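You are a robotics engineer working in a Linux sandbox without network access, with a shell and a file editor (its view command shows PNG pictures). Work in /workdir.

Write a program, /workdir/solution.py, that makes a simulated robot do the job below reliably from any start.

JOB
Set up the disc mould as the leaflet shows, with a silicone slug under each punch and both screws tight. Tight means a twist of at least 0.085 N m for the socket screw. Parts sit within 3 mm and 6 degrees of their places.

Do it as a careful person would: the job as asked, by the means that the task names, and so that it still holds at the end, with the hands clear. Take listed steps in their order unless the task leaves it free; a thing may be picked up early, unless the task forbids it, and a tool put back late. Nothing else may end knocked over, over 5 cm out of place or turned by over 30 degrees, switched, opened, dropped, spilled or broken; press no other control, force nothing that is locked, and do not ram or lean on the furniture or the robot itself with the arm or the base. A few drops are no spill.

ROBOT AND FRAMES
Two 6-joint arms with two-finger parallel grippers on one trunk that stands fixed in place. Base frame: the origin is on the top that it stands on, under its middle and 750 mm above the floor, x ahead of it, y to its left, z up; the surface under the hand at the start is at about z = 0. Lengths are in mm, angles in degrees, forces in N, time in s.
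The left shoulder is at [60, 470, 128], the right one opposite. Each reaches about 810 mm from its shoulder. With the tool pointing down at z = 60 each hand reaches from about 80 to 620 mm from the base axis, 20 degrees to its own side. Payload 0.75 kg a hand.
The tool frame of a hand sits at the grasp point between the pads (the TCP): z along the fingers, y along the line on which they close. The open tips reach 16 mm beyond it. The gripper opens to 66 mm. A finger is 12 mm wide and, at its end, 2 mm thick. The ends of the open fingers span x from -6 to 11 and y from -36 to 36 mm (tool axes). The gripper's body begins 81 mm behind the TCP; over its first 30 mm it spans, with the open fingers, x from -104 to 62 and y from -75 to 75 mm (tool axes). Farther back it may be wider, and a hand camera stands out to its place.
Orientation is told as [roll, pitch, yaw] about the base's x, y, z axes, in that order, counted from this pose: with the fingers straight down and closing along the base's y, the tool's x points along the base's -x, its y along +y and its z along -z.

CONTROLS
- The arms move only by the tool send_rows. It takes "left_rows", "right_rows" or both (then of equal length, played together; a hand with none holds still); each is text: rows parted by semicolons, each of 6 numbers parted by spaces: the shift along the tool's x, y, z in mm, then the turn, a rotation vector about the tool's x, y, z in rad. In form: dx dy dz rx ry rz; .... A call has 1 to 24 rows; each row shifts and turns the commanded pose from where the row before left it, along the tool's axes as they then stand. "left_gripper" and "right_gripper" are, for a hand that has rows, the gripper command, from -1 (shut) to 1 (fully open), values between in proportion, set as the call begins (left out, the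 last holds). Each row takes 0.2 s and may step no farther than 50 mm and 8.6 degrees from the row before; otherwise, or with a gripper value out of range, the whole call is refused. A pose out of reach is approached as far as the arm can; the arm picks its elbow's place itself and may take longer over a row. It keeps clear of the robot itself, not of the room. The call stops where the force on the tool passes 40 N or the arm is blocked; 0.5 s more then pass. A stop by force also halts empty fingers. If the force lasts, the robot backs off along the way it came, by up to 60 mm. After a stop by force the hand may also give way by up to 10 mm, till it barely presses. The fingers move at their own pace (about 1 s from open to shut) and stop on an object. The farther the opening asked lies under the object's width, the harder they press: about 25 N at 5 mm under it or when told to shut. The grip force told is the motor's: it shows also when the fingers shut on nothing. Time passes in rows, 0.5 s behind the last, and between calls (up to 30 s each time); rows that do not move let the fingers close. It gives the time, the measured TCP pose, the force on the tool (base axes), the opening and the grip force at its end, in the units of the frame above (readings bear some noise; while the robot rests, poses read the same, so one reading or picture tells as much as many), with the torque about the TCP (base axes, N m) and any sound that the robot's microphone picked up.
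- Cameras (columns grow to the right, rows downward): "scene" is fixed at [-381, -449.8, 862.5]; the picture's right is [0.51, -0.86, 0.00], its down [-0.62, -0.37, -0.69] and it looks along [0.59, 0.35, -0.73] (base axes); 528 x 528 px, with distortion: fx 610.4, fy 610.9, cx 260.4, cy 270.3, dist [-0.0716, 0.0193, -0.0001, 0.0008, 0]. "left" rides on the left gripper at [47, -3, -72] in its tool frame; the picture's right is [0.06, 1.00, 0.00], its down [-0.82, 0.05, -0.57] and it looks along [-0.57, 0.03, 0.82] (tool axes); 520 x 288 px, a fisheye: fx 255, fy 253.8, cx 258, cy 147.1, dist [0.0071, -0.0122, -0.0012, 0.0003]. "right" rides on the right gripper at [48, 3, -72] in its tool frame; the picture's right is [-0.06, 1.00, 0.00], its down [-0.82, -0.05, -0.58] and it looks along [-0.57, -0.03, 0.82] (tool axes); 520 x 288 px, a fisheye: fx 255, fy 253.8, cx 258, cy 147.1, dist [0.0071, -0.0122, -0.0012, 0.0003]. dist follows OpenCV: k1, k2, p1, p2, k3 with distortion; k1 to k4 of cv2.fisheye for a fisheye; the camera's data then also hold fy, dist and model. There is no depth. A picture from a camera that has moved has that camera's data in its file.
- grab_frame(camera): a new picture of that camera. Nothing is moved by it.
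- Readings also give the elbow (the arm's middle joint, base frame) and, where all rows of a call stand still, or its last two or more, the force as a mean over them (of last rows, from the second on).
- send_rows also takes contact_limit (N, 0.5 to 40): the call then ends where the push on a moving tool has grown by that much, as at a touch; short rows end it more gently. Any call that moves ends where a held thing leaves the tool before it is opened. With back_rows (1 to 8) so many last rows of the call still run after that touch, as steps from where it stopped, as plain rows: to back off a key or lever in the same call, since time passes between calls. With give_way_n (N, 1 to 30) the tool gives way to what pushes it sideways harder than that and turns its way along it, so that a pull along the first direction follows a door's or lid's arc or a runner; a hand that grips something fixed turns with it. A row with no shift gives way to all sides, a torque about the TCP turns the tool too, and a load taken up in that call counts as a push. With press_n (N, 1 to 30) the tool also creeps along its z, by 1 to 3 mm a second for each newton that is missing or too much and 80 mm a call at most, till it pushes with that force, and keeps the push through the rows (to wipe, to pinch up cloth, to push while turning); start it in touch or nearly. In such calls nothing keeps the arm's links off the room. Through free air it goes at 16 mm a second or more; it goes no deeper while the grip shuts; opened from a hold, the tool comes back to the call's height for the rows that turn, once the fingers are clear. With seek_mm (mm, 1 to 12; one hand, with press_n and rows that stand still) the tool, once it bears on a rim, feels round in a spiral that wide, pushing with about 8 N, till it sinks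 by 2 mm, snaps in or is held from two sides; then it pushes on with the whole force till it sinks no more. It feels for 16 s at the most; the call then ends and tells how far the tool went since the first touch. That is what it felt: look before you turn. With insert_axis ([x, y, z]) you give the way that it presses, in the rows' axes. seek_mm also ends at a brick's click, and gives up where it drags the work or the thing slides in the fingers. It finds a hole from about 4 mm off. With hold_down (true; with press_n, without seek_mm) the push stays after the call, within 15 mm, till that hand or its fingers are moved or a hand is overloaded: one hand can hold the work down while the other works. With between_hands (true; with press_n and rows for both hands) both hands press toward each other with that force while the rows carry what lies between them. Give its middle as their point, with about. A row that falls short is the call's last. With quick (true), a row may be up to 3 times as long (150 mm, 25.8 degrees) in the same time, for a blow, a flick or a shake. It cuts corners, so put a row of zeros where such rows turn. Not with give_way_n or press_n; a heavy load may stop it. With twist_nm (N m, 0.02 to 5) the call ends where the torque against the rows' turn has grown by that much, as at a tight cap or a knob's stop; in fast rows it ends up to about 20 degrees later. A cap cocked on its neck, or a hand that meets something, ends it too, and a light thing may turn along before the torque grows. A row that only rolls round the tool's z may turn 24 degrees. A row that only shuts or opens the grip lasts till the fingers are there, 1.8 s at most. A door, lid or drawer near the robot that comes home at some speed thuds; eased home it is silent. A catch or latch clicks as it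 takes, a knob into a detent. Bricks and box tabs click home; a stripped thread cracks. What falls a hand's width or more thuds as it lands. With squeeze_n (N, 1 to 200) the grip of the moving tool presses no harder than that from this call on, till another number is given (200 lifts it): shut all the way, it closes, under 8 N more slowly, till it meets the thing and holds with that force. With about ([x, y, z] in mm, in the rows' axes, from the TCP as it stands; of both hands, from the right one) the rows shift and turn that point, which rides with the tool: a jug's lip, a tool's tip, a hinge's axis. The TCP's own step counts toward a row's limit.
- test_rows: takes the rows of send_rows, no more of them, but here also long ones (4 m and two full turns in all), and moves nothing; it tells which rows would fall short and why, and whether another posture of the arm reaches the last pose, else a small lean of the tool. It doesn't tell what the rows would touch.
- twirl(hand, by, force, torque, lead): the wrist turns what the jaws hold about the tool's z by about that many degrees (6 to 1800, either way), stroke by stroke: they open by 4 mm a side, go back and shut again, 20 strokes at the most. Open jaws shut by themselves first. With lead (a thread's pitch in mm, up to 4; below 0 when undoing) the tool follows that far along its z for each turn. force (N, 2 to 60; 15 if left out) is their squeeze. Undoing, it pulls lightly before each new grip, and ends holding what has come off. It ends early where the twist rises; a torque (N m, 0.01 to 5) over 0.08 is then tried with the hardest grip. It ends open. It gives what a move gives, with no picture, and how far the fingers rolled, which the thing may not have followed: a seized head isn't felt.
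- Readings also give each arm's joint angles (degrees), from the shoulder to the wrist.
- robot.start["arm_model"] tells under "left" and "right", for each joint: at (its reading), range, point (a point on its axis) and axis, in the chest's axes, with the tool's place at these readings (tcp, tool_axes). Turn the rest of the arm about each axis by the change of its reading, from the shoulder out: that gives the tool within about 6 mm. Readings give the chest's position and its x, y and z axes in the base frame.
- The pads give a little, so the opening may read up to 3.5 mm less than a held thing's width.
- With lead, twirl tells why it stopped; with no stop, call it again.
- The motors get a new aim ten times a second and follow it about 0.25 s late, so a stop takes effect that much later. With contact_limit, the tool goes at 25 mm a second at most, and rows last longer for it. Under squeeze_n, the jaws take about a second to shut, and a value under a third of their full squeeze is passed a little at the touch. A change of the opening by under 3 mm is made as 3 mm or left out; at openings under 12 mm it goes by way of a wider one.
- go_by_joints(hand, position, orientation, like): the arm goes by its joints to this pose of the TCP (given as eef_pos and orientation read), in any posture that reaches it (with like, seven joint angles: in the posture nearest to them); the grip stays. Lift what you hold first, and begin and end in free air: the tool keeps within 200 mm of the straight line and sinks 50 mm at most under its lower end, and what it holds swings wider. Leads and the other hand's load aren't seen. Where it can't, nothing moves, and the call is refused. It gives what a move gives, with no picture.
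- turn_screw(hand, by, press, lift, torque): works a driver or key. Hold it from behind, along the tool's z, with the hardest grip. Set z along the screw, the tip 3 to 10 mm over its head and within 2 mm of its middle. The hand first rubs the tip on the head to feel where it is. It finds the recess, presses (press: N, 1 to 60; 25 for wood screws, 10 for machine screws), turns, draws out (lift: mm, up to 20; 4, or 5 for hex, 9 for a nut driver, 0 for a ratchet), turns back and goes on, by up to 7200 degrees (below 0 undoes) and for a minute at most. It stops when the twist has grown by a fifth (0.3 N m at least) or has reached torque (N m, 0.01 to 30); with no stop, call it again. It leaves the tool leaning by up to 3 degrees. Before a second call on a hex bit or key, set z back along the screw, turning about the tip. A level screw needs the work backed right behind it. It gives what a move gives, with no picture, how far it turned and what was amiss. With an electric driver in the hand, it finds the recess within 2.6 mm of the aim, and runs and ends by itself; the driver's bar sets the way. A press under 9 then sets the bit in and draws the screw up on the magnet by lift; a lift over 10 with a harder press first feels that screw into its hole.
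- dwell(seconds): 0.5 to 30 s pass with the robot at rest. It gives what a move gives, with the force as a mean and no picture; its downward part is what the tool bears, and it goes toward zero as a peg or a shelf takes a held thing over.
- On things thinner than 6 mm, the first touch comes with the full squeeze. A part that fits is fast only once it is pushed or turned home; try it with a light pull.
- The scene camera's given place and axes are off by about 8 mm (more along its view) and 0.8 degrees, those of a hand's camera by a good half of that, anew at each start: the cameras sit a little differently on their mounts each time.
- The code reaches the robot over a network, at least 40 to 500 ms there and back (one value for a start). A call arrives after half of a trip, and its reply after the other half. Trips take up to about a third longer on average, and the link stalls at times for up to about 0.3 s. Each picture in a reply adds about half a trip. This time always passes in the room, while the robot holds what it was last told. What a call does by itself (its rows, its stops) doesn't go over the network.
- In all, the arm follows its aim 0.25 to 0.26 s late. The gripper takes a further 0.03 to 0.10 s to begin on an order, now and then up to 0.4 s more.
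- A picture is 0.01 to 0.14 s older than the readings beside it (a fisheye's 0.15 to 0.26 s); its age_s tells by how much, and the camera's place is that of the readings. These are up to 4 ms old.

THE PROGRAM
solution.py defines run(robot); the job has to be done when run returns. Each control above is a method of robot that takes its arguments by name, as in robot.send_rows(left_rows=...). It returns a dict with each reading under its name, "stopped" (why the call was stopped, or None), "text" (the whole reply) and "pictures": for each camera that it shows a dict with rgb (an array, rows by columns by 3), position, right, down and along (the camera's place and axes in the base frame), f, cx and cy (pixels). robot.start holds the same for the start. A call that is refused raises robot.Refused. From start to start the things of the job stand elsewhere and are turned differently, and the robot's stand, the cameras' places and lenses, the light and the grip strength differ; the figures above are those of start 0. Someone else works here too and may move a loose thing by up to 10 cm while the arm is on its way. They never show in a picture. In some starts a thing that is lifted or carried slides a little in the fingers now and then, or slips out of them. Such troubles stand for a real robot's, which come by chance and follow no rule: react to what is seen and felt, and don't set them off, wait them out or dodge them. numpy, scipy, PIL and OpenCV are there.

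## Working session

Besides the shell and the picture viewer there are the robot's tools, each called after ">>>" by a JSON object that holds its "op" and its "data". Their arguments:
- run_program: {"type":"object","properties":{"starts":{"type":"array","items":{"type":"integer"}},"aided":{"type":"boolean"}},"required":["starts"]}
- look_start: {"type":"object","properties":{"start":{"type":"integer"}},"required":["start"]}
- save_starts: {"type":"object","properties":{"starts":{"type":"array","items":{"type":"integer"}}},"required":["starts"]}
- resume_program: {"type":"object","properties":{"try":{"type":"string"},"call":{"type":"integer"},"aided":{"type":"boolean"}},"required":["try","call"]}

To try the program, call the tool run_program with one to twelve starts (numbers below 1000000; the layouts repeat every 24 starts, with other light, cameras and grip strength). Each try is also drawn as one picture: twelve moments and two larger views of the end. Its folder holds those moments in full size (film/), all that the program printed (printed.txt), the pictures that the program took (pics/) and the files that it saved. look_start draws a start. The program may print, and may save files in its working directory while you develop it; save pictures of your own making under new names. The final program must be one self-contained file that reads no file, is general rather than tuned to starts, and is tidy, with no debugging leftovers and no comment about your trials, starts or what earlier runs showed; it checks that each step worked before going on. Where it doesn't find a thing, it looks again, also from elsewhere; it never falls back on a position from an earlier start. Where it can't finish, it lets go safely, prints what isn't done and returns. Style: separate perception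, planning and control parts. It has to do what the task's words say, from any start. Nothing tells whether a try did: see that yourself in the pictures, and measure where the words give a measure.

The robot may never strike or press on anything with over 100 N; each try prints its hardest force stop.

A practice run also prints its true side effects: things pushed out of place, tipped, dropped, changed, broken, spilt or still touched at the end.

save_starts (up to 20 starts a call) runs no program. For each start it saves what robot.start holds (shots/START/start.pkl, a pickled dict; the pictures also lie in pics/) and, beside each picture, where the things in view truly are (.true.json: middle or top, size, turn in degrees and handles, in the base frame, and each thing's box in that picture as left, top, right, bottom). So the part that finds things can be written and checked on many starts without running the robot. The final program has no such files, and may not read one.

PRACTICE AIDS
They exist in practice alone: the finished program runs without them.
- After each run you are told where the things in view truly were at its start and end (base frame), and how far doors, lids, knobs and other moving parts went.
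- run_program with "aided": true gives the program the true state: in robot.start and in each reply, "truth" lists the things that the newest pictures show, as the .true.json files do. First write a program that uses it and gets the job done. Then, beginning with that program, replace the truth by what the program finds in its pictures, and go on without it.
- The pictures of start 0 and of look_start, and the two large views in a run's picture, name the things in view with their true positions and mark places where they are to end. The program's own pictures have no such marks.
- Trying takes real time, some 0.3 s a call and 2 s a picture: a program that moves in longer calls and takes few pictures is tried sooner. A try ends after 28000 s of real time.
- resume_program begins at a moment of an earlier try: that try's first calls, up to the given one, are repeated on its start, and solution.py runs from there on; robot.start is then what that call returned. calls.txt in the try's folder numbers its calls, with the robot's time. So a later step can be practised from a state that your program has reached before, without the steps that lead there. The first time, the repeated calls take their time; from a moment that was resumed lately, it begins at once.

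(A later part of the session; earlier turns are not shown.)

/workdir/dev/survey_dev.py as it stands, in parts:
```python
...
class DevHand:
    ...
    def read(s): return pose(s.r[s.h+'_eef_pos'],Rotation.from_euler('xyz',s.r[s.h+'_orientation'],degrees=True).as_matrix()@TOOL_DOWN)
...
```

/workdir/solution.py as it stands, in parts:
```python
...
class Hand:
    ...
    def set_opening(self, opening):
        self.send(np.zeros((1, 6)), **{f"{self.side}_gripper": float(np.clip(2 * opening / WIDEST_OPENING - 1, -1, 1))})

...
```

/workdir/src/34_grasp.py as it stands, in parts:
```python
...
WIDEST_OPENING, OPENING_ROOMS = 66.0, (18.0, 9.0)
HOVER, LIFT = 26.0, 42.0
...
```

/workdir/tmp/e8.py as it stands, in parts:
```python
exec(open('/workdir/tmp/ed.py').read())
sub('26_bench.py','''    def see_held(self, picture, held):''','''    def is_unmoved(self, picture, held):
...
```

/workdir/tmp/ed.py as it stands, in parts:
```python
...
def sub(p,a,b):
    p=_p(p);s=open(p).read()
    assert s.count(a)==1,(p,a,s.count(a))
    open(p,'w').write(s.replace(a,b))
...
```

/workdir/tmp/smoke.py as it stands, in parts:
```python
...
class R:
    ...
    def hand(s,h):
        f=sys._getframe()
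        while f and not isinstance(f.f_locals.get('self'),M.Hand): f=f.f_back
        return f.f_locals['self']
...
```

```bash
cd /workdir && cat src/60_fitter.py
```

```text
# ======================================================================================================
# Control: going about, and looking round
# ======================================================================================================

class Hands:
    """Both hands. One is at work while the other is parked."""

    def __init__(self, robot, bench):
        self.bench = bench
        self.of = {side: Hand(robot, side, bench.calibration) for side in SIDES}
        self.at_work = None

    @property
    def carrier(self):
        """The hand that holds a part, if one does."""
        return next((hand for hand in self.of.values() if hand.held), None)

    def use(self, side):
        """The hand of this side, with the other one out of its way."""
        if self.at_work and self.at_work.side != side:
            self.park()
        self.at_work = self.of[side]
        return self.at_work

    def space(self, obstacles):
        return Space(self.at_work.side, [*self.bench.things(), *obstacles], self.at_work.opening, self.at_work.held)

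    def travel(self, tool, obstacles=()):
        hand = self.at_work
        path = self.space(obstacles).path(hand.arm.joints(hand.tool), hand.arm.joints(tool))
        hand.swing(*[hand.calibration.joints(hand.side, hand.arm.tool(joints)) for joints in path])

    def park(self):
        if self.at_work:
            self.travel(self.at_work.arm.tool(PARK))
            self.at_work = None

    def withdraw(self):
        """Backs the hand at work away from a trouble, and notes where it has lost a part."""
        hand = self.at_work
        if hand is None:
            return
        hand.relax()
        if hand.held and hand.opening < 2:
            hand.held, self.bench.missed_at = None, carry(hand.tool, PINCH)
        if not hand.held and hand.squeeze > 5:
            hand.set_opening(hand.opening + 14)
        hand.rise(np.clip(150 - hand.tool[2, 3], 0, 45))

    def free(self, tools, least_gap, obstacles=()):
        """Those of these poses at which the hand at work has room."""
        return [tool for tool, gap in zip(tools, self.space(obstacles).postures(tools)[1]) if gap > least_gap]

    def pictures_from(self, tools, obstacles=()):
        for tool in tools:
            self.travel(tool, obstacles)
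            yield self.at_work.look()

    def open_hand(self, side):
        """The hand of this side, with its fingers out of its camera's way."""
        hand = self.use(side)
        if hand.opening < WIDEST_OPENING - 6:
            self.travel(hand.arm.tool(NEAR_VIEW + WAIST * np.clip(hand.joints[0], 20, 90)))
            hand.set_opening(WIDEST_OPENING)
        return hand

    def look_over(self, side, shift=0.0):
        """Pictures of all the bench that one hand can see."""
        arm = self.open_hand(side).arm
        return list(self.pictures_from(self.free([arm.tool(joints + WAIST * shift) for joints in SURVEY[side]], 22)))

    def look_at(self, place, side=None):
        """Pictures of a place from near by; with the nearer hand, unless one is named."""
        hand = self.open_hand(side or ("left" if place[1] > 0 else "right"))
        free = (next(iter(self.free(tools, 22)), None) for tools in views_of(hand.arm, place))
        return list(self.pictures_from([tool for tool in free if tool is not None][:4]))


def mount_of(start, side):
    """The camera's pose on the gripper as the robot tells it."""
    data = start["pictures"][side]
    axes = Rotation.from_matrix(np.c_[data["right"], data["down"], data["along"]]).as_matrix()
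    return inv(read_pose(start, side)) @ pose(data["position"], axes)


class Scout:
    """Takes the hand cameras round until the bench's things are known."""

    def __init__(self, hands, start):
        self.hands, self.bench, self.start = hands, hands.bench, start

    def calibrate(self):
        """Finds the cameras' mounts and the bolster. Returns the pictures that it took, for each side."""
        hands, calibration, pictures = self.hands, self.bench.calibration, {}
        calibration.sightings.clear()
        calibration.mounts.clear()
        for side in SIDES:
            pictures[side] = hands.look_over(side)
            calibration.set_mount(side, *fit_mount(pictures[side], mount_of(self.start, side)))
            for picture in pictures[side]:
                picture.mask_fingers(calibration.mount(side))
        for shift in (8, -8, None):
            if self.bench.find_mould(pictures["left"] + pictures["right"]):
                return pictures
            for side in SIDES if shift else ():
                pictures[side] += hands.look_over(side, shift)
        raise Trouble("the bolster is not in sight")

    def survey(self):
        """Calibrates the arms and finds everything."""
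        bench = self.bench
        for hand in self.hands.of.values():
            if hand is not self.hands.at_work:
                hand.swing(PARK)
        pictures = self.calibrate()
        bench.find_rack(pictures["right"])
        bench.find_leaflet(pictures["left"] + pictures["right"])
        for side in SIDES[::-1]:
            close = self.hands.look_at(bench.mould.place, side)
            bench.learn_from(bench.mould, close + pictures[side])
            pictures[side] += close
        if bench.rack:
            bench.learn_from(bench.rack, pictures["right"])
        for shape in (RETAINER, PRESS_PLATE):
            bench.find_spares(shape, 1, pictures["left"])
            for plate in bench.spares(shape):
                bench.learn_from(plate, pictures["left"])
        bench.find_leaflet(pictures["left"] + pictures["right"])
        bench.find_key(pictures["right"])
        for shape in (INSERT, PUNCH, SLUG):
            bench.find_spares(shape, len(POCKETS), pictures[HANDLING[shape].side])

    def provide(self, shape, count):
        """Looks for parts of a shape while fewer than so many are known: where one was last missed, then all over."""
        bench, (first, second) = self.bench, sides_for(shape)

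        def lacking():
            return len(bench.spares(shape)) < count

        def examine(place):
            pictures = self.hands.look_at(place)
            if shape in RACKED:
                bench.find_in_rack(shape, pictures)
            if lacking():
                bench.find_near(shape, place, pictures)

        missed_at, bench.missed_at = bench.missed_at, None
        if lacking() and missed_at is not None:
            examine(missed_at)
        for side, shift in ((first, 0), (second, 0), (first, 9)):
            if not lacking():
                return
            pictures = self.hands.look_over(side, shift)
            if shape in RACKED:
                bench.find_in_rack(shape, pictures)
            else:
                bench.find_spares(shape, count, pictures, least_support=0.2)
            for suspect in bench.suspects(shape, pictures)[:2] if lacking() and pictures else ():
                if lacking():
                    examine(suspect)
        if not bench.spares(shape):
            raise Absent(f"no {shape.name} is in sight")

    def search_mould(self):
        """Looks for the mould with an empty hand, while the other keeps what it holds."""
        sides = [side for side, hand in self.hands.of.items() if not hand.held]
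        looks = (self.hands.look_over(side, shift) for shift in (0, 9) for side in sides)
        if not any(map(self.bench.find_mould_again, looks)):
            raise MouldMoved("the mould is not in sight")

    def pictures_over(self, point, obstacle):
        """Yields close pictures of a point of the mould, by the hand at work if that has room there."""
        hands = self.hands
        for side in sorted(SIDES, key=lambda side: hands.of[side] is not hands.at_work):
            tools = hands.free(views_over(hands.use(side).arm, point), 6, [obstacle])
            yield from hands.pictures_from(tools, [obstacle])
            if len(tools) > 1:
                return

    def inspect(self, seat, felt):
        """Looks into a seat. Returns whether its part is home, and else the part, if it sits there high or cocked.

        That the hand has just felt the part go home counts as much as one picture.
        """
        bench, member = self.bench, Thing(seat.shape, seat.at(seat.home))
        highest = Thing(seat.shape, bench.mould.pose @ seat.at(seat.home if felt else seat.rim))
        top = carry(bench.mould.pose, (*seat.place, max(seat.home + seat.shape.height, seat.rim)))
        votes, sightings = int(felt), []
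        for picture in itertools.chain([self.hands.at_work.look()] if felt else [], self.pictures_over(top, highest)):
            mould = bench.see_mould_with(picture, member)
            if mould is not None:
                sightings.append((picture, mould))
                votes += bench.judge(picture, mould, member, felt)
            if votes > 1:
                return True, None
        if not sightings and not felt:
            raise MouldMoved("the mould is not where it was")
        seen = bench.see_cocked(sightings, member, seat.rim - seat.home + 3)
        if seen is None:
            return votes > 0, None
        home = norm(seen[:3, 3] - member.place) < 3 and tilt_of(seen) < 6
        return home, None if home else Thing(seat.shape, sightings[-1][1] @ seen)

    def measure(self, seat):
        """The pose, in the mould's frame, of the plate on top: the median of views of the bolster's free end."""
        bench, plate = self.bench, Thing(seat.shape, seat.at(seat.home))
        self.hands.open_hand("left" if bench.mould.pose[1, 0] > 0 else "right")
        end = carry(bench.mould.pose, (*THERMOMETER_HOLE, seat.home - 10))
        pictures = self.pictures_over(end, Thing(seat.shape, bench.mould.pose @ plate.pose))
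        poses = [seen for seen in (bench.see_play(picture, plate) for picture in pictures) if seen is not None]
        return sorted(poses, key=lambda seen: norm(seen[:3, 3] - plate.place))[len(poses) // 2] if poses else None


# ======================================================================================================
# Control: taking, setting in, tightening
# ======================================================================================================

class Fitter:
    """Handles the parts."""

    # Where the foot is aimed, from the hole as seen, at one attempt after another.
    AIMS = ((0, 0), (0, 0), *ring(0, 0, 0, 1.2, 4)[0][:, :2], (0, 0), *ring(0, 0, 0, 2.2, 6)[0][:, :2])
    SNUG_TWIST, TIGHT_TWIST = 0.06, 0.085

    def __init__(self, hands):
        self.hands, self.bench = hands, hands.bench
        self.failed_grasps = []
        self.was_at_seat = False
        self.random = np.random.default_rng(0)

    def take(self, seat, parts, look=True):
        """Takes one of these parts for a seat and lifts it."""
        self.grip(seat, parts, look)
        self.hands.at_work.rise(LIFT)

    def grip(self, seat, parts, look=True):
        """Shuts the fingers on one of these parts. Returns the pose at which it was seen."""
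        bench, shape = self.bench, seat.shape
        grasp = Route(bench, seat, self.failed_grasps).grasp(parts)
        self.failed_grasps.append(grasp)
        hand, part, width = self.hands.use(grasp.side), grasp.part, grasp.grip.width
        seen, over = bench.pose_of(part), overhang(shape, inv(grasp.grip.tool))
        look = look and not grasp.is_blind(bench)
        note(' take', shape.name, grasp.side, grasp.grip.lean, grasp.spin, width, grasp.opening, 'look' * look, seen[:3, 3], round(tilt_of(seen)))  #DEV
        hand.set_opening(grasp.opening)
        self.hands.travel(drawn_back(grasp.tool(seen), over + HOVER))
        if look:
            seen = bench.see_spare(hand.look(), part)
        if look and seen is not None:
            hand.slide(drawn_back(grasp.tool(seen), over + 6))
            seen = bench.see_spare(hand.look(), part, seen)
        if seen is None:
            bench.refute(part)
            raise Absent(f"the {shape.name} is not where it was")
        tool, frame = grasp.tool(seen), grasp.frame(seen)
        hand.slide(tool, 6)
        if all(hand.home_in(carry(tool, PINCH)) > tolerance for tolerance in (3.0, 3.5)):
            raise Trouble(f"the fingers do not get to the {shape.name}")
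        hand.set_opening(0)
        note('  shut', hand.opening, hand.squeeze, carry(hand.tool, PINCH) - carry(tool, PINCH))  #DEV
        if not hand.grips(width):
            bench.refute(part)
            raise Absent(f"the fingers have missed the {shape.name}")
        bench.forget(part)
        self.failed_grasps.remove(grasp)
        in_hand = shifted(inv(tool) @ frame, (carry(inv(hand.tool) @ tool, PINCH) - PINCH) * (1, 0, 1))
        hand.held = Held(shape, in_hand, width)
        return seen

    def see_held(self, picture):
        hand = self.hands.at_work
        if hand.opening < 2:
            raise Trouble(f"the {hand.held.shape.name} has slipped out")
        if self.bench.see_held(picture, hand.held) < 0.35 or not hand.grips(hand.held.width):
            raise Askew(f"the {hand.held.shape.name} lies askew in the hand")

    def see_hole(self, seat, mould=None):
        """Looks at the held part and at the mould. Returns the mould's pose as it suits this seat."""
        bench, hand = self.bench, self.hands.at_work
        picture = hand.look()
        self.see_held(picture)
        blockers = [hand.held.seen_from(bench.calibration.mount(hand.side))]
        seen = bench.see_holder(picture, bench.mould, blockers, mould)
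        if seen is None:
            if mould is None:
                raise MouldMoved("the mould is not where it was")
            return mould
        hole = seat.at(seat.rim)[:3, 3]
        rim = carry(seen, hole)
        for member in bench.mould.members:
            if seat.opens_in(member):
                fit = bench.see_member(picture, seen, member, blockers)
                note('  target %.2f %.2f' % (fit.score, fit.seen), carry(fit.pose @ inv(member.pose), hole) - hole)  #DEV
                rim = carry(seen @ fit.pose @ inv(member.pose), hole)
        level = upright(seen)
        return shifted(level, rim - carry(level, hole))

    def beside(self, tool):
        """A pose next to this one, which shows what a held plate hides."""
        options = [shifted(tool, tool[:3, 1] * shift) for shift in (-52, 52)]
        return options[np.argmax(self.hands.space(()).postures(options)[1])]

    def bring_in(self, seat):
        """Carries the held part to its seat and feels it into the hole. Returns the probe and the mould's pose."""
        bench, hand = self.bench, self.hands.use(self.hands.carrier.side)
        self.see_held(hand.look())
        held, planned = hand.held, hand.held.pose
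        cost, spin = plan_seating(bench, hand.side, seat, planned, held.width, short=1.4)
        if not np.isfinite(cost):
            raise Askew(f"this grasp of the {seat.shape.name} does not suit its seat")

        def part_over(mould, gap):
            if tilt_of(inv(planned) @ held.pose) > 10:
                raise Trouble(f"the {seat.shape.name} has turned in the fingers")
            return mould @ seat.at(seat.rim + gap) @ flat_pose(0, 0, spin)

        flat, over = isinstance(seat.shape, Block), part_over(bench.mould.pose, HOVER) @ inv(held.pose)
        self.hands.travel(self.beside(over) if flat else over)
        self.was_at_seat = True
        mould = self.see_hole(seat)
        if flat:
            hand.slide(part_over(mould, HOVER) @ inv(held.pose))
        probe = Probe(hand)
        for aim in self.AIMS:
            hand.slide(part_over(mould, 10) @ inv(held.pose), 8)
            mould = self.see_hole(seat, mould)
            note('  peck', aim, pose_gap(probe.pose, part_over(mould, 0)) * DEG)  #DEV
            if abs(probe.height - mould[2, 3] - seat.rim - 10) > 5 or tilt_of(probe.pose) > 1.2:
                hand.slide(part_over(mould, 10) @ inv(held.pose), 8)
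            if probe.enter(shifted(part_over(mould, 0), (*aim, 0))):
                return probe, mould
            probe.back_off()
        raise Askew(f"the {seat.shape.name} does not go in")

    def set_in(self, seat):
        """Sets the held part into its seat and lets go. Tells whether it was felt to go home."""
        probe, mould = self.bring_in(seat)
        bottom = carry(mould, (*seat.place, seat.home + seat.fall))
        tolerance, aim = 3.5 if seat.shape is SCREW else 1.5, bottom[2] - {PUNCH: 6, SCREW: 4}.get(seat.shape, 2)
        probe.sink(aim)
        for radius in (2.0, 4.0, 4.0):
            if probe.height > bottom[2] + tolerance:
                probe.wiggle(radius, 1.0 if isinstance(seat.shape, Block) else 4.0)
                probe.sink(aim)
        if seat.shape is PILLAR and probe.height > bottom[2] + tolerance + 0.5:
            probe.work_in(bottom[2] + 0.5)
        for _ in range(2):
            if probe.height > bottom[2] + (1.2 if seat.shape is SCREW else 4.0):
                probe.centre(bottom)
                probe.sink(aim)
        note('  sunk to %.1f' % (probe.height - mould[2, 3]))  #DEV
        if seat.shape is PUNCH and probe.height < bottom[2] - 4.5:
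            raise NoSlug("there is no slug under the punch")
        if seat.shape is SCREW and probe.height < bottom[2] - 2.3:
            raise Askew("the screw has given way in the fingers")
        felt = probe.height < bottom[2] + tolerance + 1 and probe.hand.grips(probe.held.width)
        if seat.shape is PRESS_PLATE and felt:
            probe.centre(bottom)
        self.let_go()
        return felt

    def shift(self, seat, lying):
        """Moves a plate, which lies at this pose of the mould's frame, to the middle of its seat."""
        seen = self.grip(seat, [Thing(seat.shape, self.bench.mould.pose @ lying)])
        Probe(self.hands.at_work).centre((seen @ inv(lying) @ seat.at(seat.home))[:3, 3])
        self.let_go()

    def let_go(self):
        hand, held = self.hands.at_work, self.hands.at_work.held
        hand.relax()
        hand.set_opening(held.width + HANDLING[held.shape].slack)
        hand.held = None
        hand.rise(overhang(held.shape, held.pose) + HOVER)

    def put_down(self, seat):
        """Puts the held part, which is meant for this seat, on a free place of the bench."""
        hand = self.hands.use(self.hands.carrier.side)
        rest = Route(self.bench, seat).rest(hand.side, hand.held)
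        note(' put down', rest[:3, 3], round(tilt_of(rest)), round(lean_of(hand.held.pose)))  #DEV
        self.hands.travel(shifted(rest, UP * (HOVER + 8)) @ inv(hand.held.pose))
        hand.slide(shifted(rest, UP * 9) @ inv(hand.held.pose), 8)
        probe = Probe(hand)
        probe.sink(rest[2, 3] - 3)
        self.bench.loose.append(Thing(hand.held.shape, on_bench(hand.held.shape, probe.pose)))
        self.let_go()

    def shove(self, part):
        """Pushes a part, which lies too near to a wall for any grasp, toward open ground. It is then to be found anew."""
        bench = self.bench
        try:
            side, first, last = plan_shove(bench, part, self.random)
        except Trouble:
            bench.refute(part)
            raise
        hand = self.hands.use(side)
        note(' shove', part.shape.name, side, part.middle, carry(first, PINCH), carry(last, PINCH), round(180 - tilt_of(first)))  #DEV
        hand.set_opening(HOVER)
        self.hands.travel(drawn_back(first, LIFT + 10))
        seen = bench.see_spare(hand.look(), part)
        error = 0 * UP if seen is None else (Thing(part.shape, seen).middle - part.middle) * (1, 1, 0)
        bench.lose(part)
        hand.set_opening(0)
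        hand.slide(shifted(first, error), 6)
        hand.slide(shifted(last, error), 3)
        hand.rise(LIFT)

    def see_screw(self, screw):
        """Where the foot of a screw is that stands in the mould. Its known height rises if it is seen to be higher."""
        picture = self.hands.at_work.look()
        mould = self.bench.see_holder(picture, self.bench.mould)
        if mould is None:
            raise MouldMoved("the mould is not where it was")
        mould = self.bench.see_bolster(picture, mould)
        fit = self.bench.see_member(picture, mould, screw, rise=4.0, tilt=0.4)
        note('  screw %.2f %.2f' % (fit.score, fit.seen), fit.pose[:3, 3] - screw.place, screw.place[2], true_of(Seat(SCREW, screw.place[:2], 0, 0), self.bench))  #DEV
        if fit.score < 0.55:
            return carry(mould, screw.place)
        if fit.pose[2, 3] > screw.place[2] + 1.7:
            screw.place[2] = fit.pose[2, 3]
        return carry(mould, (*fit.pose[:2, 3], screw.place[2]))

    def come_to_screw(self, screw):
        """Brings the better hand over a screw, ready to turn it."""
        mould = self.bench.mould.pose
        side, first, last = plan_strokes(self.bench.things(without=screw), carry(mould, (*screw.place[:2], SCREW_HOME)))
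        hand = self.hands.use(side)
        note(' turn', side, first, last)  #DEV
        hand.set_opening(TURNING_OPENING + 6)
        self.hands.travel(turning_pose(carry(mould, screw.place) + UP * HOVER, first))
        return Turner(hand, self.see_screw(screw), first, last)

    def look_again(self, turner, screw):
        turner.hand.slide(shifted(turner.start, UP * 15), 8)
        turner.foot = self.see_screw(screw)

    def run_down(self, turner, screw, height):
        """Turns a screw until it is seen to be down to a height."""
        for _ in range(4):
            for _ in range(min(int(np.ceil((screw.place[2] - height) / turner.advance)), 5)):
                turner.stroke(Turner.QUICK)
                drop = min(turner.advance, screw.place[2] - SCREW_HOME)
                screw.place[2] -= drop
                turner.foot = turner.foot - UP * drop
            self.look_again(turner, screw)
            if screw.place[2] < height + 0.05:
                return
        raise Trouble("the screw does not go down")

    def start_screw(self, screw):
        turner = self.come_to_screw(screw)
        self.run_down(turner, screw, SCREW_HOME + 3.5)
        turner.hand.rise(HOVER)

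    def tighten(self, screw):
        """Runs a screw down and turns on while the fingers slip on its head. Tells whether it was felt to be tight.

        The screw creeps on under the slipping fingers, and the weaker their squeeze, the more strokes that takes.
        """
        turner = self.come_to_screw(screw)
        self.run_down(turner, screw, SCREW_HOME)
        turner.reaches(self.SNUG_TWIST, 5)
        for count in range(int(np.clip(1.4 * (37 - turner.squeeze), 6, 22))):
            if count % 5 == 0:
                self.look_again(turner, screw)
            turner.stroke(Turner.SLOW)
        tight = turner.reaches(self.TIGHT_TWIST, 4)
        self.look_again(turner, screw)
        if screw.place[2] > SCREW_HOME + 0.05:
            raise Trouble("the screw is not down")
        turner.hand.rise(HOVER)
        return tight
```

```bash
cd /workdir && cat src/34_grasp.py
```

```text
# ======================================================================================================
# Planning: grasps, strokes and views
# ======================================================================================================

@dataclass(frozen=True)
class Handling:
    """How a kind of part is taken. A lean is the fingers' angle against the part's axis, in degrees."""
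    side: str              # the hand that is tried first
    grip: float            # how high over the part's foot the pads hold it
    depth: float           # how far the fingertips reach past that
    leans: tuple           # the least and the greatest lean with which it can be set in
    best_lean: float = 0.0
    slack: float = 8.0     # how much wider than the part the fingers open to let go


HANDLING = {
    INSERT: Handling("left", 29.0, 5.0, (-24, 24)),
    RETAINER: Handling("left", 7.5, 4.0, (-24, 24)),
    PRESS_PLATE: Handling("left", 7.5, 4.0, (-24, 24)),
    SCREW: Handling("right", 22.5, 4.0, (-48, 32), slack=16.0),
    SLUG: Handling("right", 8.5, 2.0, (-8, 8)),
    PUNCH: Handling("right", 20.0, 5.0, (-24, 32), best_lean=8.0),
    PILLAR: Handling("right", 58.0, 5.0, (-48, 32)),
    THERMOMETER: Handling("right", 41.0, 6.0, (-48, 32), best_lean=16.0),
}
WIDEST_OPENING, OPENING_ROOMS = 66.0, (18.0, 9.0)
HOVER, LIFT = 26.0, 42.0
MOST_LEAN = 52.5
SCREW_HOME, SCREW_PITCH, SCREW_GRIP, TURNING_OPENING = 20.0, 1.0, 22.8, 20.0


@dataclass(frozen=True)
class Seat:
    """A part's place in the bolster's frame, with the heights of its foot at the hole's rim and at home."""
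    shape: object
    place: tuple
    rim: float
    home: float
    fall: float = 0.0   # how far above home the fingers have to let go

    def at(self, height):
        return flat_pose(*self.place, 0, height)

    def opens_in(self, member):
        """Whether the hole's rim lies in the top of this member of the mould."""
        rim = carry(inv(member.pose), [(*self.place, self.rim)])
        return abs(rim[0, 2] - member.shape.height) < 1 and member.shape.distance(rim)[0] < 1


def sides_for(shape):
    return sorted(SIDES, key=lambda side: side != HANDLING[shape].side)


@dataclass(frozen=True, eq=False)
class Grip:
    """The tool's pose on a part, in the part's frame, and the part's width between the fingers.

    The fingertips may stay short of that pose by the spare depth.
    """
    lean: float
    tool: np.ndarray
    width: float
    spare_depth: float

    def held(self, shape):
        return Held(shape, inv(self.tool), self.width)


def grip_on(shape, lean, height=None):
    """The grip across a part: at its usual height, or at its thickest if the fingers come from its side."""
    if height is None:
        height = HANDLING[shape].grip if abs(lean) < 60 else np.mean(max(shape.steps)[1:])
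    if isinstance(shape, Block):
        width = shape.width
    else:
        width = 2 * max(radius for radius, low, high in shape.steps if low <= height <= high)
    depth = max(HANDLING[shape].depth, 4.0 * (abs(lean) > 20))
    return Grip(lean, tool_at(UP * height, 0, lean) @ pose(UP * depth - PINCH), width, depth - 0.5)


def makeshift_grips(shape):
    """Yields costs and grips that serve only to lift a lying part away from a wall.

    They take it across at other heights, or by its two ends. If they come askew, it turns straight between the pads.
    """
    grips = [grip_on(shape, side * lean, height) for side in (-1, 1) for lean in range(45, 136, 15)
             for height in (4, shape.height / 2, shape.height - 4)]
    if shape.height < WIDEST_OPENING - 12:
        grips += [Grip(90, tool_at(UP * shape.height / 2, 0, 90) @ flat_pose(0, 0, roll) @ pose((shift, 0, 3) - PINCH),
                       shape.height, 4.5) for roll in (-90, 90) for shift in (-3, 0, 3)]
    for askew, grip in itertools.product((0, -20, 20), grips):
        if not askew or abs(grip.lean) == 90:
            yield abs(askew) / 4, replace(grip, tool=grip.tool @ pose(PINCH) @ flat_pose(0, 0, askew) @ pose(-PINCH))


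def lean_of(tool_part):
    return np.degrees(np.arctan2(-tool_part[0, 2], -tool_part[2, 2]))


def overhang(shape, tool_part):
    """How far a part reaches up between the fingers."""
    return PINCH[2] - carry(tool_part, shape.skin())[:, 2].min()


def lies(tilt):
    return 45 < tilt < 135


def spins_of(shape, tilt=0.0):
    """The turns about its own axis at which a part that rests at this tilt can be gripped."""
    if isinstance(shape, Block):
        return 0, 180
    return [half + aside for half in (0, 180) for aside in (0, -12, 12, -24, 24)] if lies(tilt) else range(0, 360, 15)


def tilts_of(shape):
    """The tilts at which a part can be put down, the most upright first."""
    return shape.rests if shape in RACKED else (0, *shape.rests)


@dataclass(frozen=True)
class Grasp:
    part: Thing
    side: str
    grip: Grip
    spin: float
    opening: float

    def frame(self, part_pose):
        """The part's pose, turned about its axis so that the grip applies."""
        return part_pose @ flat_pose(0, 0, self.spin)

    def tool(self, part_pose):
        """The tool's pose, raised where the fingertips would meet the bench."""
        tool = self.frame(part_pose) @ self.grip.tool
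        lowest = carry(tool, np.vstack(Fingers(self.opening).both([Fingers.TIP_NEAR, Fingers.TIP_FAR])))[:, 2].min()
        return shifted(tool, UP * max(min(part_pose[2, 3], 0) + 0.6 - lowest, 0))

    def shallowness(self, part_pose):
        """What it costs that the bench keeps the fingertips from closing around the part's middle."""
        _, aside, lost = carry(inv(self.tool(part_pose)) @ self.frame(part_pose) @ self.grip.tool, PINCH) - PINCH
        return np.inf if lost > self.grip.spare_depth else 4 * abs(aside) + lost ** 2

    def is_blind(self, bench):
        """Whether the part lies behind something for the camera of the hand that comes for it."""
        part_pose = bench.pose_of(self.part)
        eye = (drawn_back(self.tool(part_pose), 15) @ bench.calibration.mount(self.side))[:3, 3]
        points = carry(part_pose, axis_of(self.part.shape))
        return lies(tilt_of(part_pose)) and hidden_by(bench.things(without=self.part), points, eye).mean() > 0.5

    def resembles(self, other):
        return (norm(self.part.place - other.part.place) < 10 and self.side == other.side
                and self.grip.width == other.grip.width and abs(self.grip.lean - other.grip.lean) < 10
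                and abs(wrap(self.spin - other.spin)) < 35)


def raised(tool, rises):
    return [shifted(tool, UP * rise) for rise in rises]


def drawn_back(tool, distance):
    return tool @ pose(-UP * distance)


def strain(space, tools):
    """How ill a tool pose, and the ones near it that follow, suit the arm; infinite where they will not do."""
    if 180 - tilt_of(tools[0]) > MOST_LEAN or space.arm.margin(space.arm.joints(tools[0])) < 0:
        return np.inf
    postures, gaps = space.postures(tools)
    if gaps.min() < 0.5 or np.abs(postures - postures[0]).max() > 60:
        return np.inf
    _, _, elbow, forearm, pitch, roll = postures[0]
    return (20 / (gaps.min() + 1) + (forearm / 25) ** 2 + abs(roll) / 70 + (max(50 - elbow, 0) / 12) ** 2
            + (max(40 - pitch, 0) / 12) ** 2 + 4 / (1 + min(space.arm.margin(joints) for joints in postures)))


def plan_seating(bench, side, seat, tool_part, width, short=0.0):
    """The strain and the spin of the easiest way to hold a part, which has this pose in the hand, into its seat.

    The part may stay short of its full depth by so much.
    """
    handling = HANDLING[seat.shape]
    if not handling.leans[0] - 6 < lean_of(tool_part) < handling.leans[1] + 6:
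        return np.inf, None
    space = Space(side, bench.things(), min(width + handling.slack, WIDEST_OPENING))
    depth, goal = seat.rim - seat.home - seat.fall, bench.mould.pose @ seat.at(seat.home + seat.fall)
    rises = short, depth + 8, depth + HOVER
    return min((strain(space, raised(goal @ flat_pose(0, 0, spin) @ inv(tool_part), rises)), spin)
               for spin in spins_of(seat.shape))


def free_spots(bench, arm, shape):
    """Places on the bench that have room for a part and suit the arm, the best first."""
    spots = np.array([(x, y, 8.0) for x in range(40, 341, 20) for y in range(-360, 361, 20) if np.hypot(x, y) > 140])
    room = np.min([thing.shape.distance(carry(inv(thing.pose), spots))
                   for thing in (*bench.things(), *bench.keys, *MAST)], axis=0)
    costs = (3 * np.maximum(np.abs(norm((arm.shoulder - spots)[:, :2], axis=1) - 345) - 35, 0)
             + 0.1 * norm(spots - bench.mould.place, axis=1)
             - 3 * np.minimum(room, shape.height / 2 + 50 + 50 * isinstance(shape, Block)))
    return spots[np.argsort(costs)[:60:4]]


def rests_at(bench, side, held, spot, tilt):
    """The strains and the poses with which a held part can be put down at a spot, the easiest first."""
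    obstacles, opening = bench.things() + bench.keys, min(held.width + HANDLING[held.shape].slack, WIDEST_OPENING)
    empty, loaded = Space(side, obstacles, opening), Space(side, obstacles, opening, held)
    options = []
    for yaw, spin in itertools.product(range(0, 360, 15), (0, 180) if lies(tilt) else [0]):
        rest = resting(held.shape, spot, yaw, tilt) @ flat_pose(0, 0, spin)
        cost = strain(empty, [rest @ inv(held.pose)])
        if np.isfinite(cost):
            options.append((cost + strain(loaded, raised(rest @ inv(held.pose), (8, HOVER + 8))), rest))
    return sorted((option for option in options if np.isfinite(option[0])), key=first_of)


class Route:
    """Plans how a part gets to its seat: by one grasp if that will do, else by being put down better in between.

    The goal of a grasp is the seat, or the tilt at which the part is to be put down, or just to get it clear.
    """

    SEAT, CLEAR = "seat", "clear"
    FAILURE = 30.0   # what it costs that a like grasp has failed

    def __init__(self, bench, seat, failed=()):
        self.bench, self.seat, self.shape, self.failed = bench, seat, seat.shape, failed
        self.handling = HANDLING[seat.shape]
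        self.goals = (self.SEAT, *tilts_of(seat.shape))
        self.known_costs = {}

    def seating_costs(self, side):
        least, greatest = self.handling.leans
        for lean in range(least, greatest + 1, 8):
            grip = grip_on(self.shape, lean)
            yield (abs(lean - self.handling.best_lean) / 6
                   + plan_seating(self.bench, side, self.seat, inv(grip.tool), grip.width)[0]), grip

    def resting_costs(self, side, tilt):
        spots = free_spots(self.bench, Arm(side), self.shape)[:2]
        for lean in range(-176, 177, 8):
            if abs(abs(lean) - tilt) < (MOST_LEAN - 4 if self.shape.rests else 41):
                grip = grip_on(self.shape, lean)
                costs = [cost for spot in spots
                         for cost, _ in rests_at(self.bench, side, grip.held(self.shape), spot, tilt)]
                yield abs(abs(lean) - tilt) / 12 + min(costs, default=np.inf) / 2, grip

    def grip_costs(self, side, goal):
        """How ill the grips suit a goal, the best first."""
        if goal == self.CLEAR:
            return makeshift_grips(self.shape) if self.shape.rests else ()
        if (side, goal) not in self.known_costs:
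            costs = self.seating_costs(side) if goal == self.SEAT else self.resting_costs(side, goal)
            self.known_costs[side, goal] = sorted(costs, key=first_of)
        return self.known_costs[side, goal]

    def easiest_grasp(self, parts, side, goal, obstacles, room, limit):
        best = (limit, None)
        for (cost, grip), part in itertools.product(self.grip_costs(side, goal), parts):
            if cost >= best[0]:
                break
            part_pose, opening = self.bench.pose_of(part), min(grip.width + room, WIDEST_OPENING)
            back = overhang(self.shape, inv(grip.tool)) + HOVER
            space = Space(side, self.bench.things(without=part) + obstacles, opening)
            for spin in spins_of(self.shape, tilt_of(part_pose)):
                grasp = Grasp(part, side, grip, spin, opening)
                tool = grasp.tool(part_pose)
                way = raised(tool, (0, LIFT / 2, LIFT)) + [drawn_back(tool, 12), drawn_back(tool, back)]
                total = (cost + grasp.shallowness(part_pose) + self.FAILURE * sum(map(grasp.resembles, self.failed))
                         + strain(space, way))
                if total < best[0]:
                    best = min(best, (total + 12 * grasp.is_blind(self.bench), grasp), key=first_of)
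        return best

    def best_grasp(self, parts, goals, obstacles, room, limit=np.inf):
        """The strain and the grasp for the first of these goals that can be reached with a strain under the limit."""
        for goal, side in itertools.product(goals, sides_for(self.shape)):
            cost, grasp = self.easiest_grasp(parts, side, goal, obstacles, room, limit)
            if grasp:
                return cost, grasp
        return np.inf, None

    def grasp(self, parts):
        """The best grasp on any of these parts.

        If it can, it is none that keeps failing, keeps off the hex key, is no makeshift and has room at the fingers.
        """
        for limit, obstacles, goals, room in itertools.product((2 * self.FAILURE, np.inf), (self.bench.keys, []),
                                                               (self.goals, [self.CLEAR]), OPENING_ROOMS):
            _, grasp = self.best_grasp(parts, goals, obstacles, room, limit)
            if grasp:
                return grasp
        raise Cornered(f"no grasp suits the {self.shape.name}")

    def rest(self, side, held):
        """A pose in which to put down the held part: as upright as may be, and so that the next grasp gets further."""
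        for tilt in tilts_of(self.shape):
            further, any_rest = self.goals[:self.goals.index(tilt)], None
            for spot in free_spots(self.bench, Arm(side), self.shape):
                rests = rests_at(self.bench, side, held, spot, tilt)
                options = [(cost / 2 + self.best_grasp([Thing(self.shape, rest)], further, self.bench.keys,
                                                       OPENING_ROOMS[0])[0], rest)
                           for cost, rest in (rests if lies(tilt) or isinstance(self.shape, Block) else rests[:1])]
                cost, rest = min(options, key=first_of, default=(np.inf, None))
                if np.isfinite(cost):
                    return rest
                any_rest = rest if any_rest is None else any_rest
            if any_rest is not None:
                return any_rest
        raise Trouble(f"there is no place to put the {self.shape.name} down")


def shoves_at(part):
    """Yields the first and the last point of level lines that meet a lying part at an end or a side, and squarely."""
    shape, yaw = part.shape, yaw_at(part.shape, part.pose, 90)
    lines = [(height, way) for height in (3, shape.height / 2, shape.height - 3) for way in (-90, 90)]
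    for height, way in lines + [(3, 0), (shape.height - 3, 180)]:
        point = carry(part.pose, UP * height)
        for slant, aside, length in itertools.product((0, -12, 12, -25, 25), (0, -3, 3), (25, 50)):
            frame = flat_pose(*point[:2], yaw + way + slant, max(point[2] - shape.radius, 0) + 2.5)
            yield carry(frame, [(-shape.radius - 9, aside, 0), (length, aside, 0)])


def plan_shove(bench, part, random):
    """The arm, and its first and last pose, with which the shut fingertips push a part toward open ground.

    Chance has a part in the choice, so that a shove which has not helped is not made over and over.
    """
    things = [*bench.things(without=part), *bench.keys, *MAST]
    lines = [(random.uniform(0, 8) - min(gaps_to(things, ends[1:])[0], 40), ends) for ends in shoves_at(part)
             if gaps_to(things, np.linspace(*ends, 9)).min() > 4.5]
    best = (np.inf, None)
    for (cost, ends), side in itertools.product(sorted(lines, key=first_of), SIDES):
        if cost + 8 > best[0]:
            break
        around, free = Space(side, [*things, part], 0), Space(side, things, 0)
        for heading, lean in itertools.product(range(0, 360, 20), (0, -20, 20, -35, 35)):
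            tools = [tool_at(point, heading, lean) @ pose(-PINCH) for point in np.linspace(*ends, 5)]
            total = cost + strain(around, [drawn_back(tools[0], back) for back in (0, 15, LIFT)]) / 2
            if total < best[0]:
                total += strain(free, tools + raised(tools[-1], (15, LIFT))) / 2
                best = min(best, (total, (side, tools[0], tools[-1])), key=first_of)
    if best[1] is None:
        raise Trouble(f"there is no room to get at the {part.shape.name}")
    return best[1]


def turning_pose(foot, heading):
    """The tool's pose with the fingertips around the head of a screw whose foot is here."""
    return tool_at(foot + UP * SCREW_GRIP, heading) @ pose(-PINCH)


def plan_strokes(obstacles, foot):
    """The arm, and the first and the last heading, of the longest clockwise stroke around a screw."""
    options = []
    for side in SIDES:
        space = Space(side, obstacles, TURNING_OPENING)
        reach = (foot - space.arm.shoulder)[:2]
        headings = np.degrees(np.arctan2(reach[1], reach[0])) + np.arange(-150.0, 151.0, 10.0)
        postures, low = space.postures([turning_pose(foot + 3 * UP, heading) for heading in headings])
        _, high = space.postures([turning_pose(foot + HOVER * UP, heading) for heading in headings])
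        for free, run in itertools.groupby(range(len(headings)), lambda k: low[k] > 3.0 and high[k] > 8):
            run = list(run)
            if free and len(run) > 8:
                spare = max(1, (len(run) - 25) // 2)
                first, last = headings[run[-1 - spare]], headings[run[spare]]
                options.append((first - last - 8 * max(60 - postures[0][2], 0) - norm(reach) / 10, side, first, last))
    if not options:
        raise Trouble("there is no room to turn the screw")
    return max(options)[1:]


PARK = np.array([35.0, -8.0, 100.0, 0.0, 112.0, 0.0])
NEAR_VIEW, FAR_VIEW = np.array([0, -8, 105, 0, 112, 0.0]), np.array([0, 6, 83, 0, 103, 0.0])
SURVEY = {"left": [NEAR_VIEW + WAIST * waist for waist in (35, 62, 87, 112)]
          + [FAR_VIEW + WAIST * waist for waist in (96, 81, 66, 51)],
          "right": [NEAR_VIEW + WAIST * waist for waist in (10, 35, 65, 95)]
          + [FAR_VIEW + WAIST * waist for waist in (90, 74, 58, 42)]}


def bearing_to(arm, place):
    return np.degrees(np.arctan2(place[1] - arm.shoulder[1], place[0] - arm.shoulder[0]))


def views_of(arm, place):
    """Yields, for one side after another, tool poses that show a place on the bench from near by."""
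    for aside in (0, -55, 50, -110, 100, 25, -25):
        heading = bearing_to(arm, place) + aside * arm.sign
        ahead = flat_pose(0, 0, heading)[:3, 0]
        tools = [tool_at(place * (1, 1, 0) - back * ahead + height * UP, heading, lean)
                 for back, height, lean in ((45, 125, 0), (15, 125, -12), (75, 120, 16), (-15, 135, -24), (40, 175, 0))]
        yield [tool for tool in tools if norm((tool[:3, 3] - arm.shoulder)[:2]) > 120]


def views_over(arm, point):
    """Tool poses that show a point of the mould from close by: from above, and from both sides."""
    return [tool_at(point + UP * 42, bearing_to(arm, point) + aside, lean) @ pose((0, shift, 0) - PINCH)
            for aside, lean, shift in ((0, -6, 0), (0, 0, 48), (0, 0, -48), (70, -4, 0))]
```

```bash
cd /workdir && python - <<'E'
exec(open('/workdir/tmp/ed.py').read())
sub('34_grasp.py',"WIDEST_OPENING, OPENING_ROOMS = 66.0, (18.0, 9.0)","WIDEST_OPENING, LOOKING_OPENING, OPENING_ROOMS = 66.0, 26.0, (18.0, 9.0)")
sub('60_fitter.py',"        hand.set_opening(HOVER)\n","        hand.set_opening(LOOKING_OPENING)\n")
sub('60_fitter.py','''"""Pushes a part, which lies too near to a wall for any grasp, toward open ground. It is then to be found anew."""''','''"""Pushes a part that lies too near to a wall for any grasp toward open ground, to be found anew there."""''')
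E
./build.sh; awk 'length>120' solution.py; ./build.sh dev/e20.py; nproc; (time timeout 550 python tmp/wall.py SCREW 14) 2>&1 | tail -30
```

```text
3017 solution.py
3104 solution.py
2
SCREW gap 5 yaw -1 MAKE r w 26 op 44 lean 90 spin -12 bl 0 cl 3.4 rest 83 12s
SCREW gap 3 yaw 81 norm r w 9 op 27 lean 80 spin 0 bl 0 cl 6.6 4s
SCREW gap 0 yaw -3 MAKE r w 26 op 44 lean 90 spin -12 bl 0 cl 1.1 rest 83 12s
SCREW gap 9 yaw 84 norm r w 9 op 27 lean 80 spin 0 bl 0 cl 6.6 4s
SCREW gap 0 yaw -1 MAKE r w 26 op 44 lean 90 spin 12 bl 0 cl 3.3 rest 83 13s
SCREW gap 3 yaw -69 MAKE r w 5 op 23 lean -90 spin 180 bl 0 cl 6.3 rest 83 12s
SCREW gap 9 yaw -1 norm r w 9 op 18 lean -88 spin 204 bl 0 cl 1.4 9s
SCREW gap 2 yaw -37 MAKE r w 5 op 23 lean -120 spin 180 bl 0 cl 1.8 rest 83 10s
SCREW gap 9 yaw 7 norm r w 9 op 18 lean -88 spin 204 bl 0 cl 0.9 9s
SCREW gap 3 yaw -72 norm r w 9 op 27 lean -48 spin 180 bl 0 cl 7.7 1s
SCREW gap 5 yaw -4 MAKE r w 26 op 44 lean 90 spin 12 bl 0 cl 2.2 rest 83 11s
SCREW gap 12 yaw 4 norm r w 9 op 18 lean 80 spin -24 bl 0 cl 4.0 9s
SCREW gap 6 yaw 5 MAKE r w 26 op 44 lean 90 spin -12 bl 0 cl 3.1 rest 83 11s
SCREW gap 2 yaw -52 MAKE r w 5 op 23 lean -120 spin 180 bl 0 cl 7.0 rest 83 11s

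real	1m7.055s
user	2m7.609s
sys	0m0.112s
```

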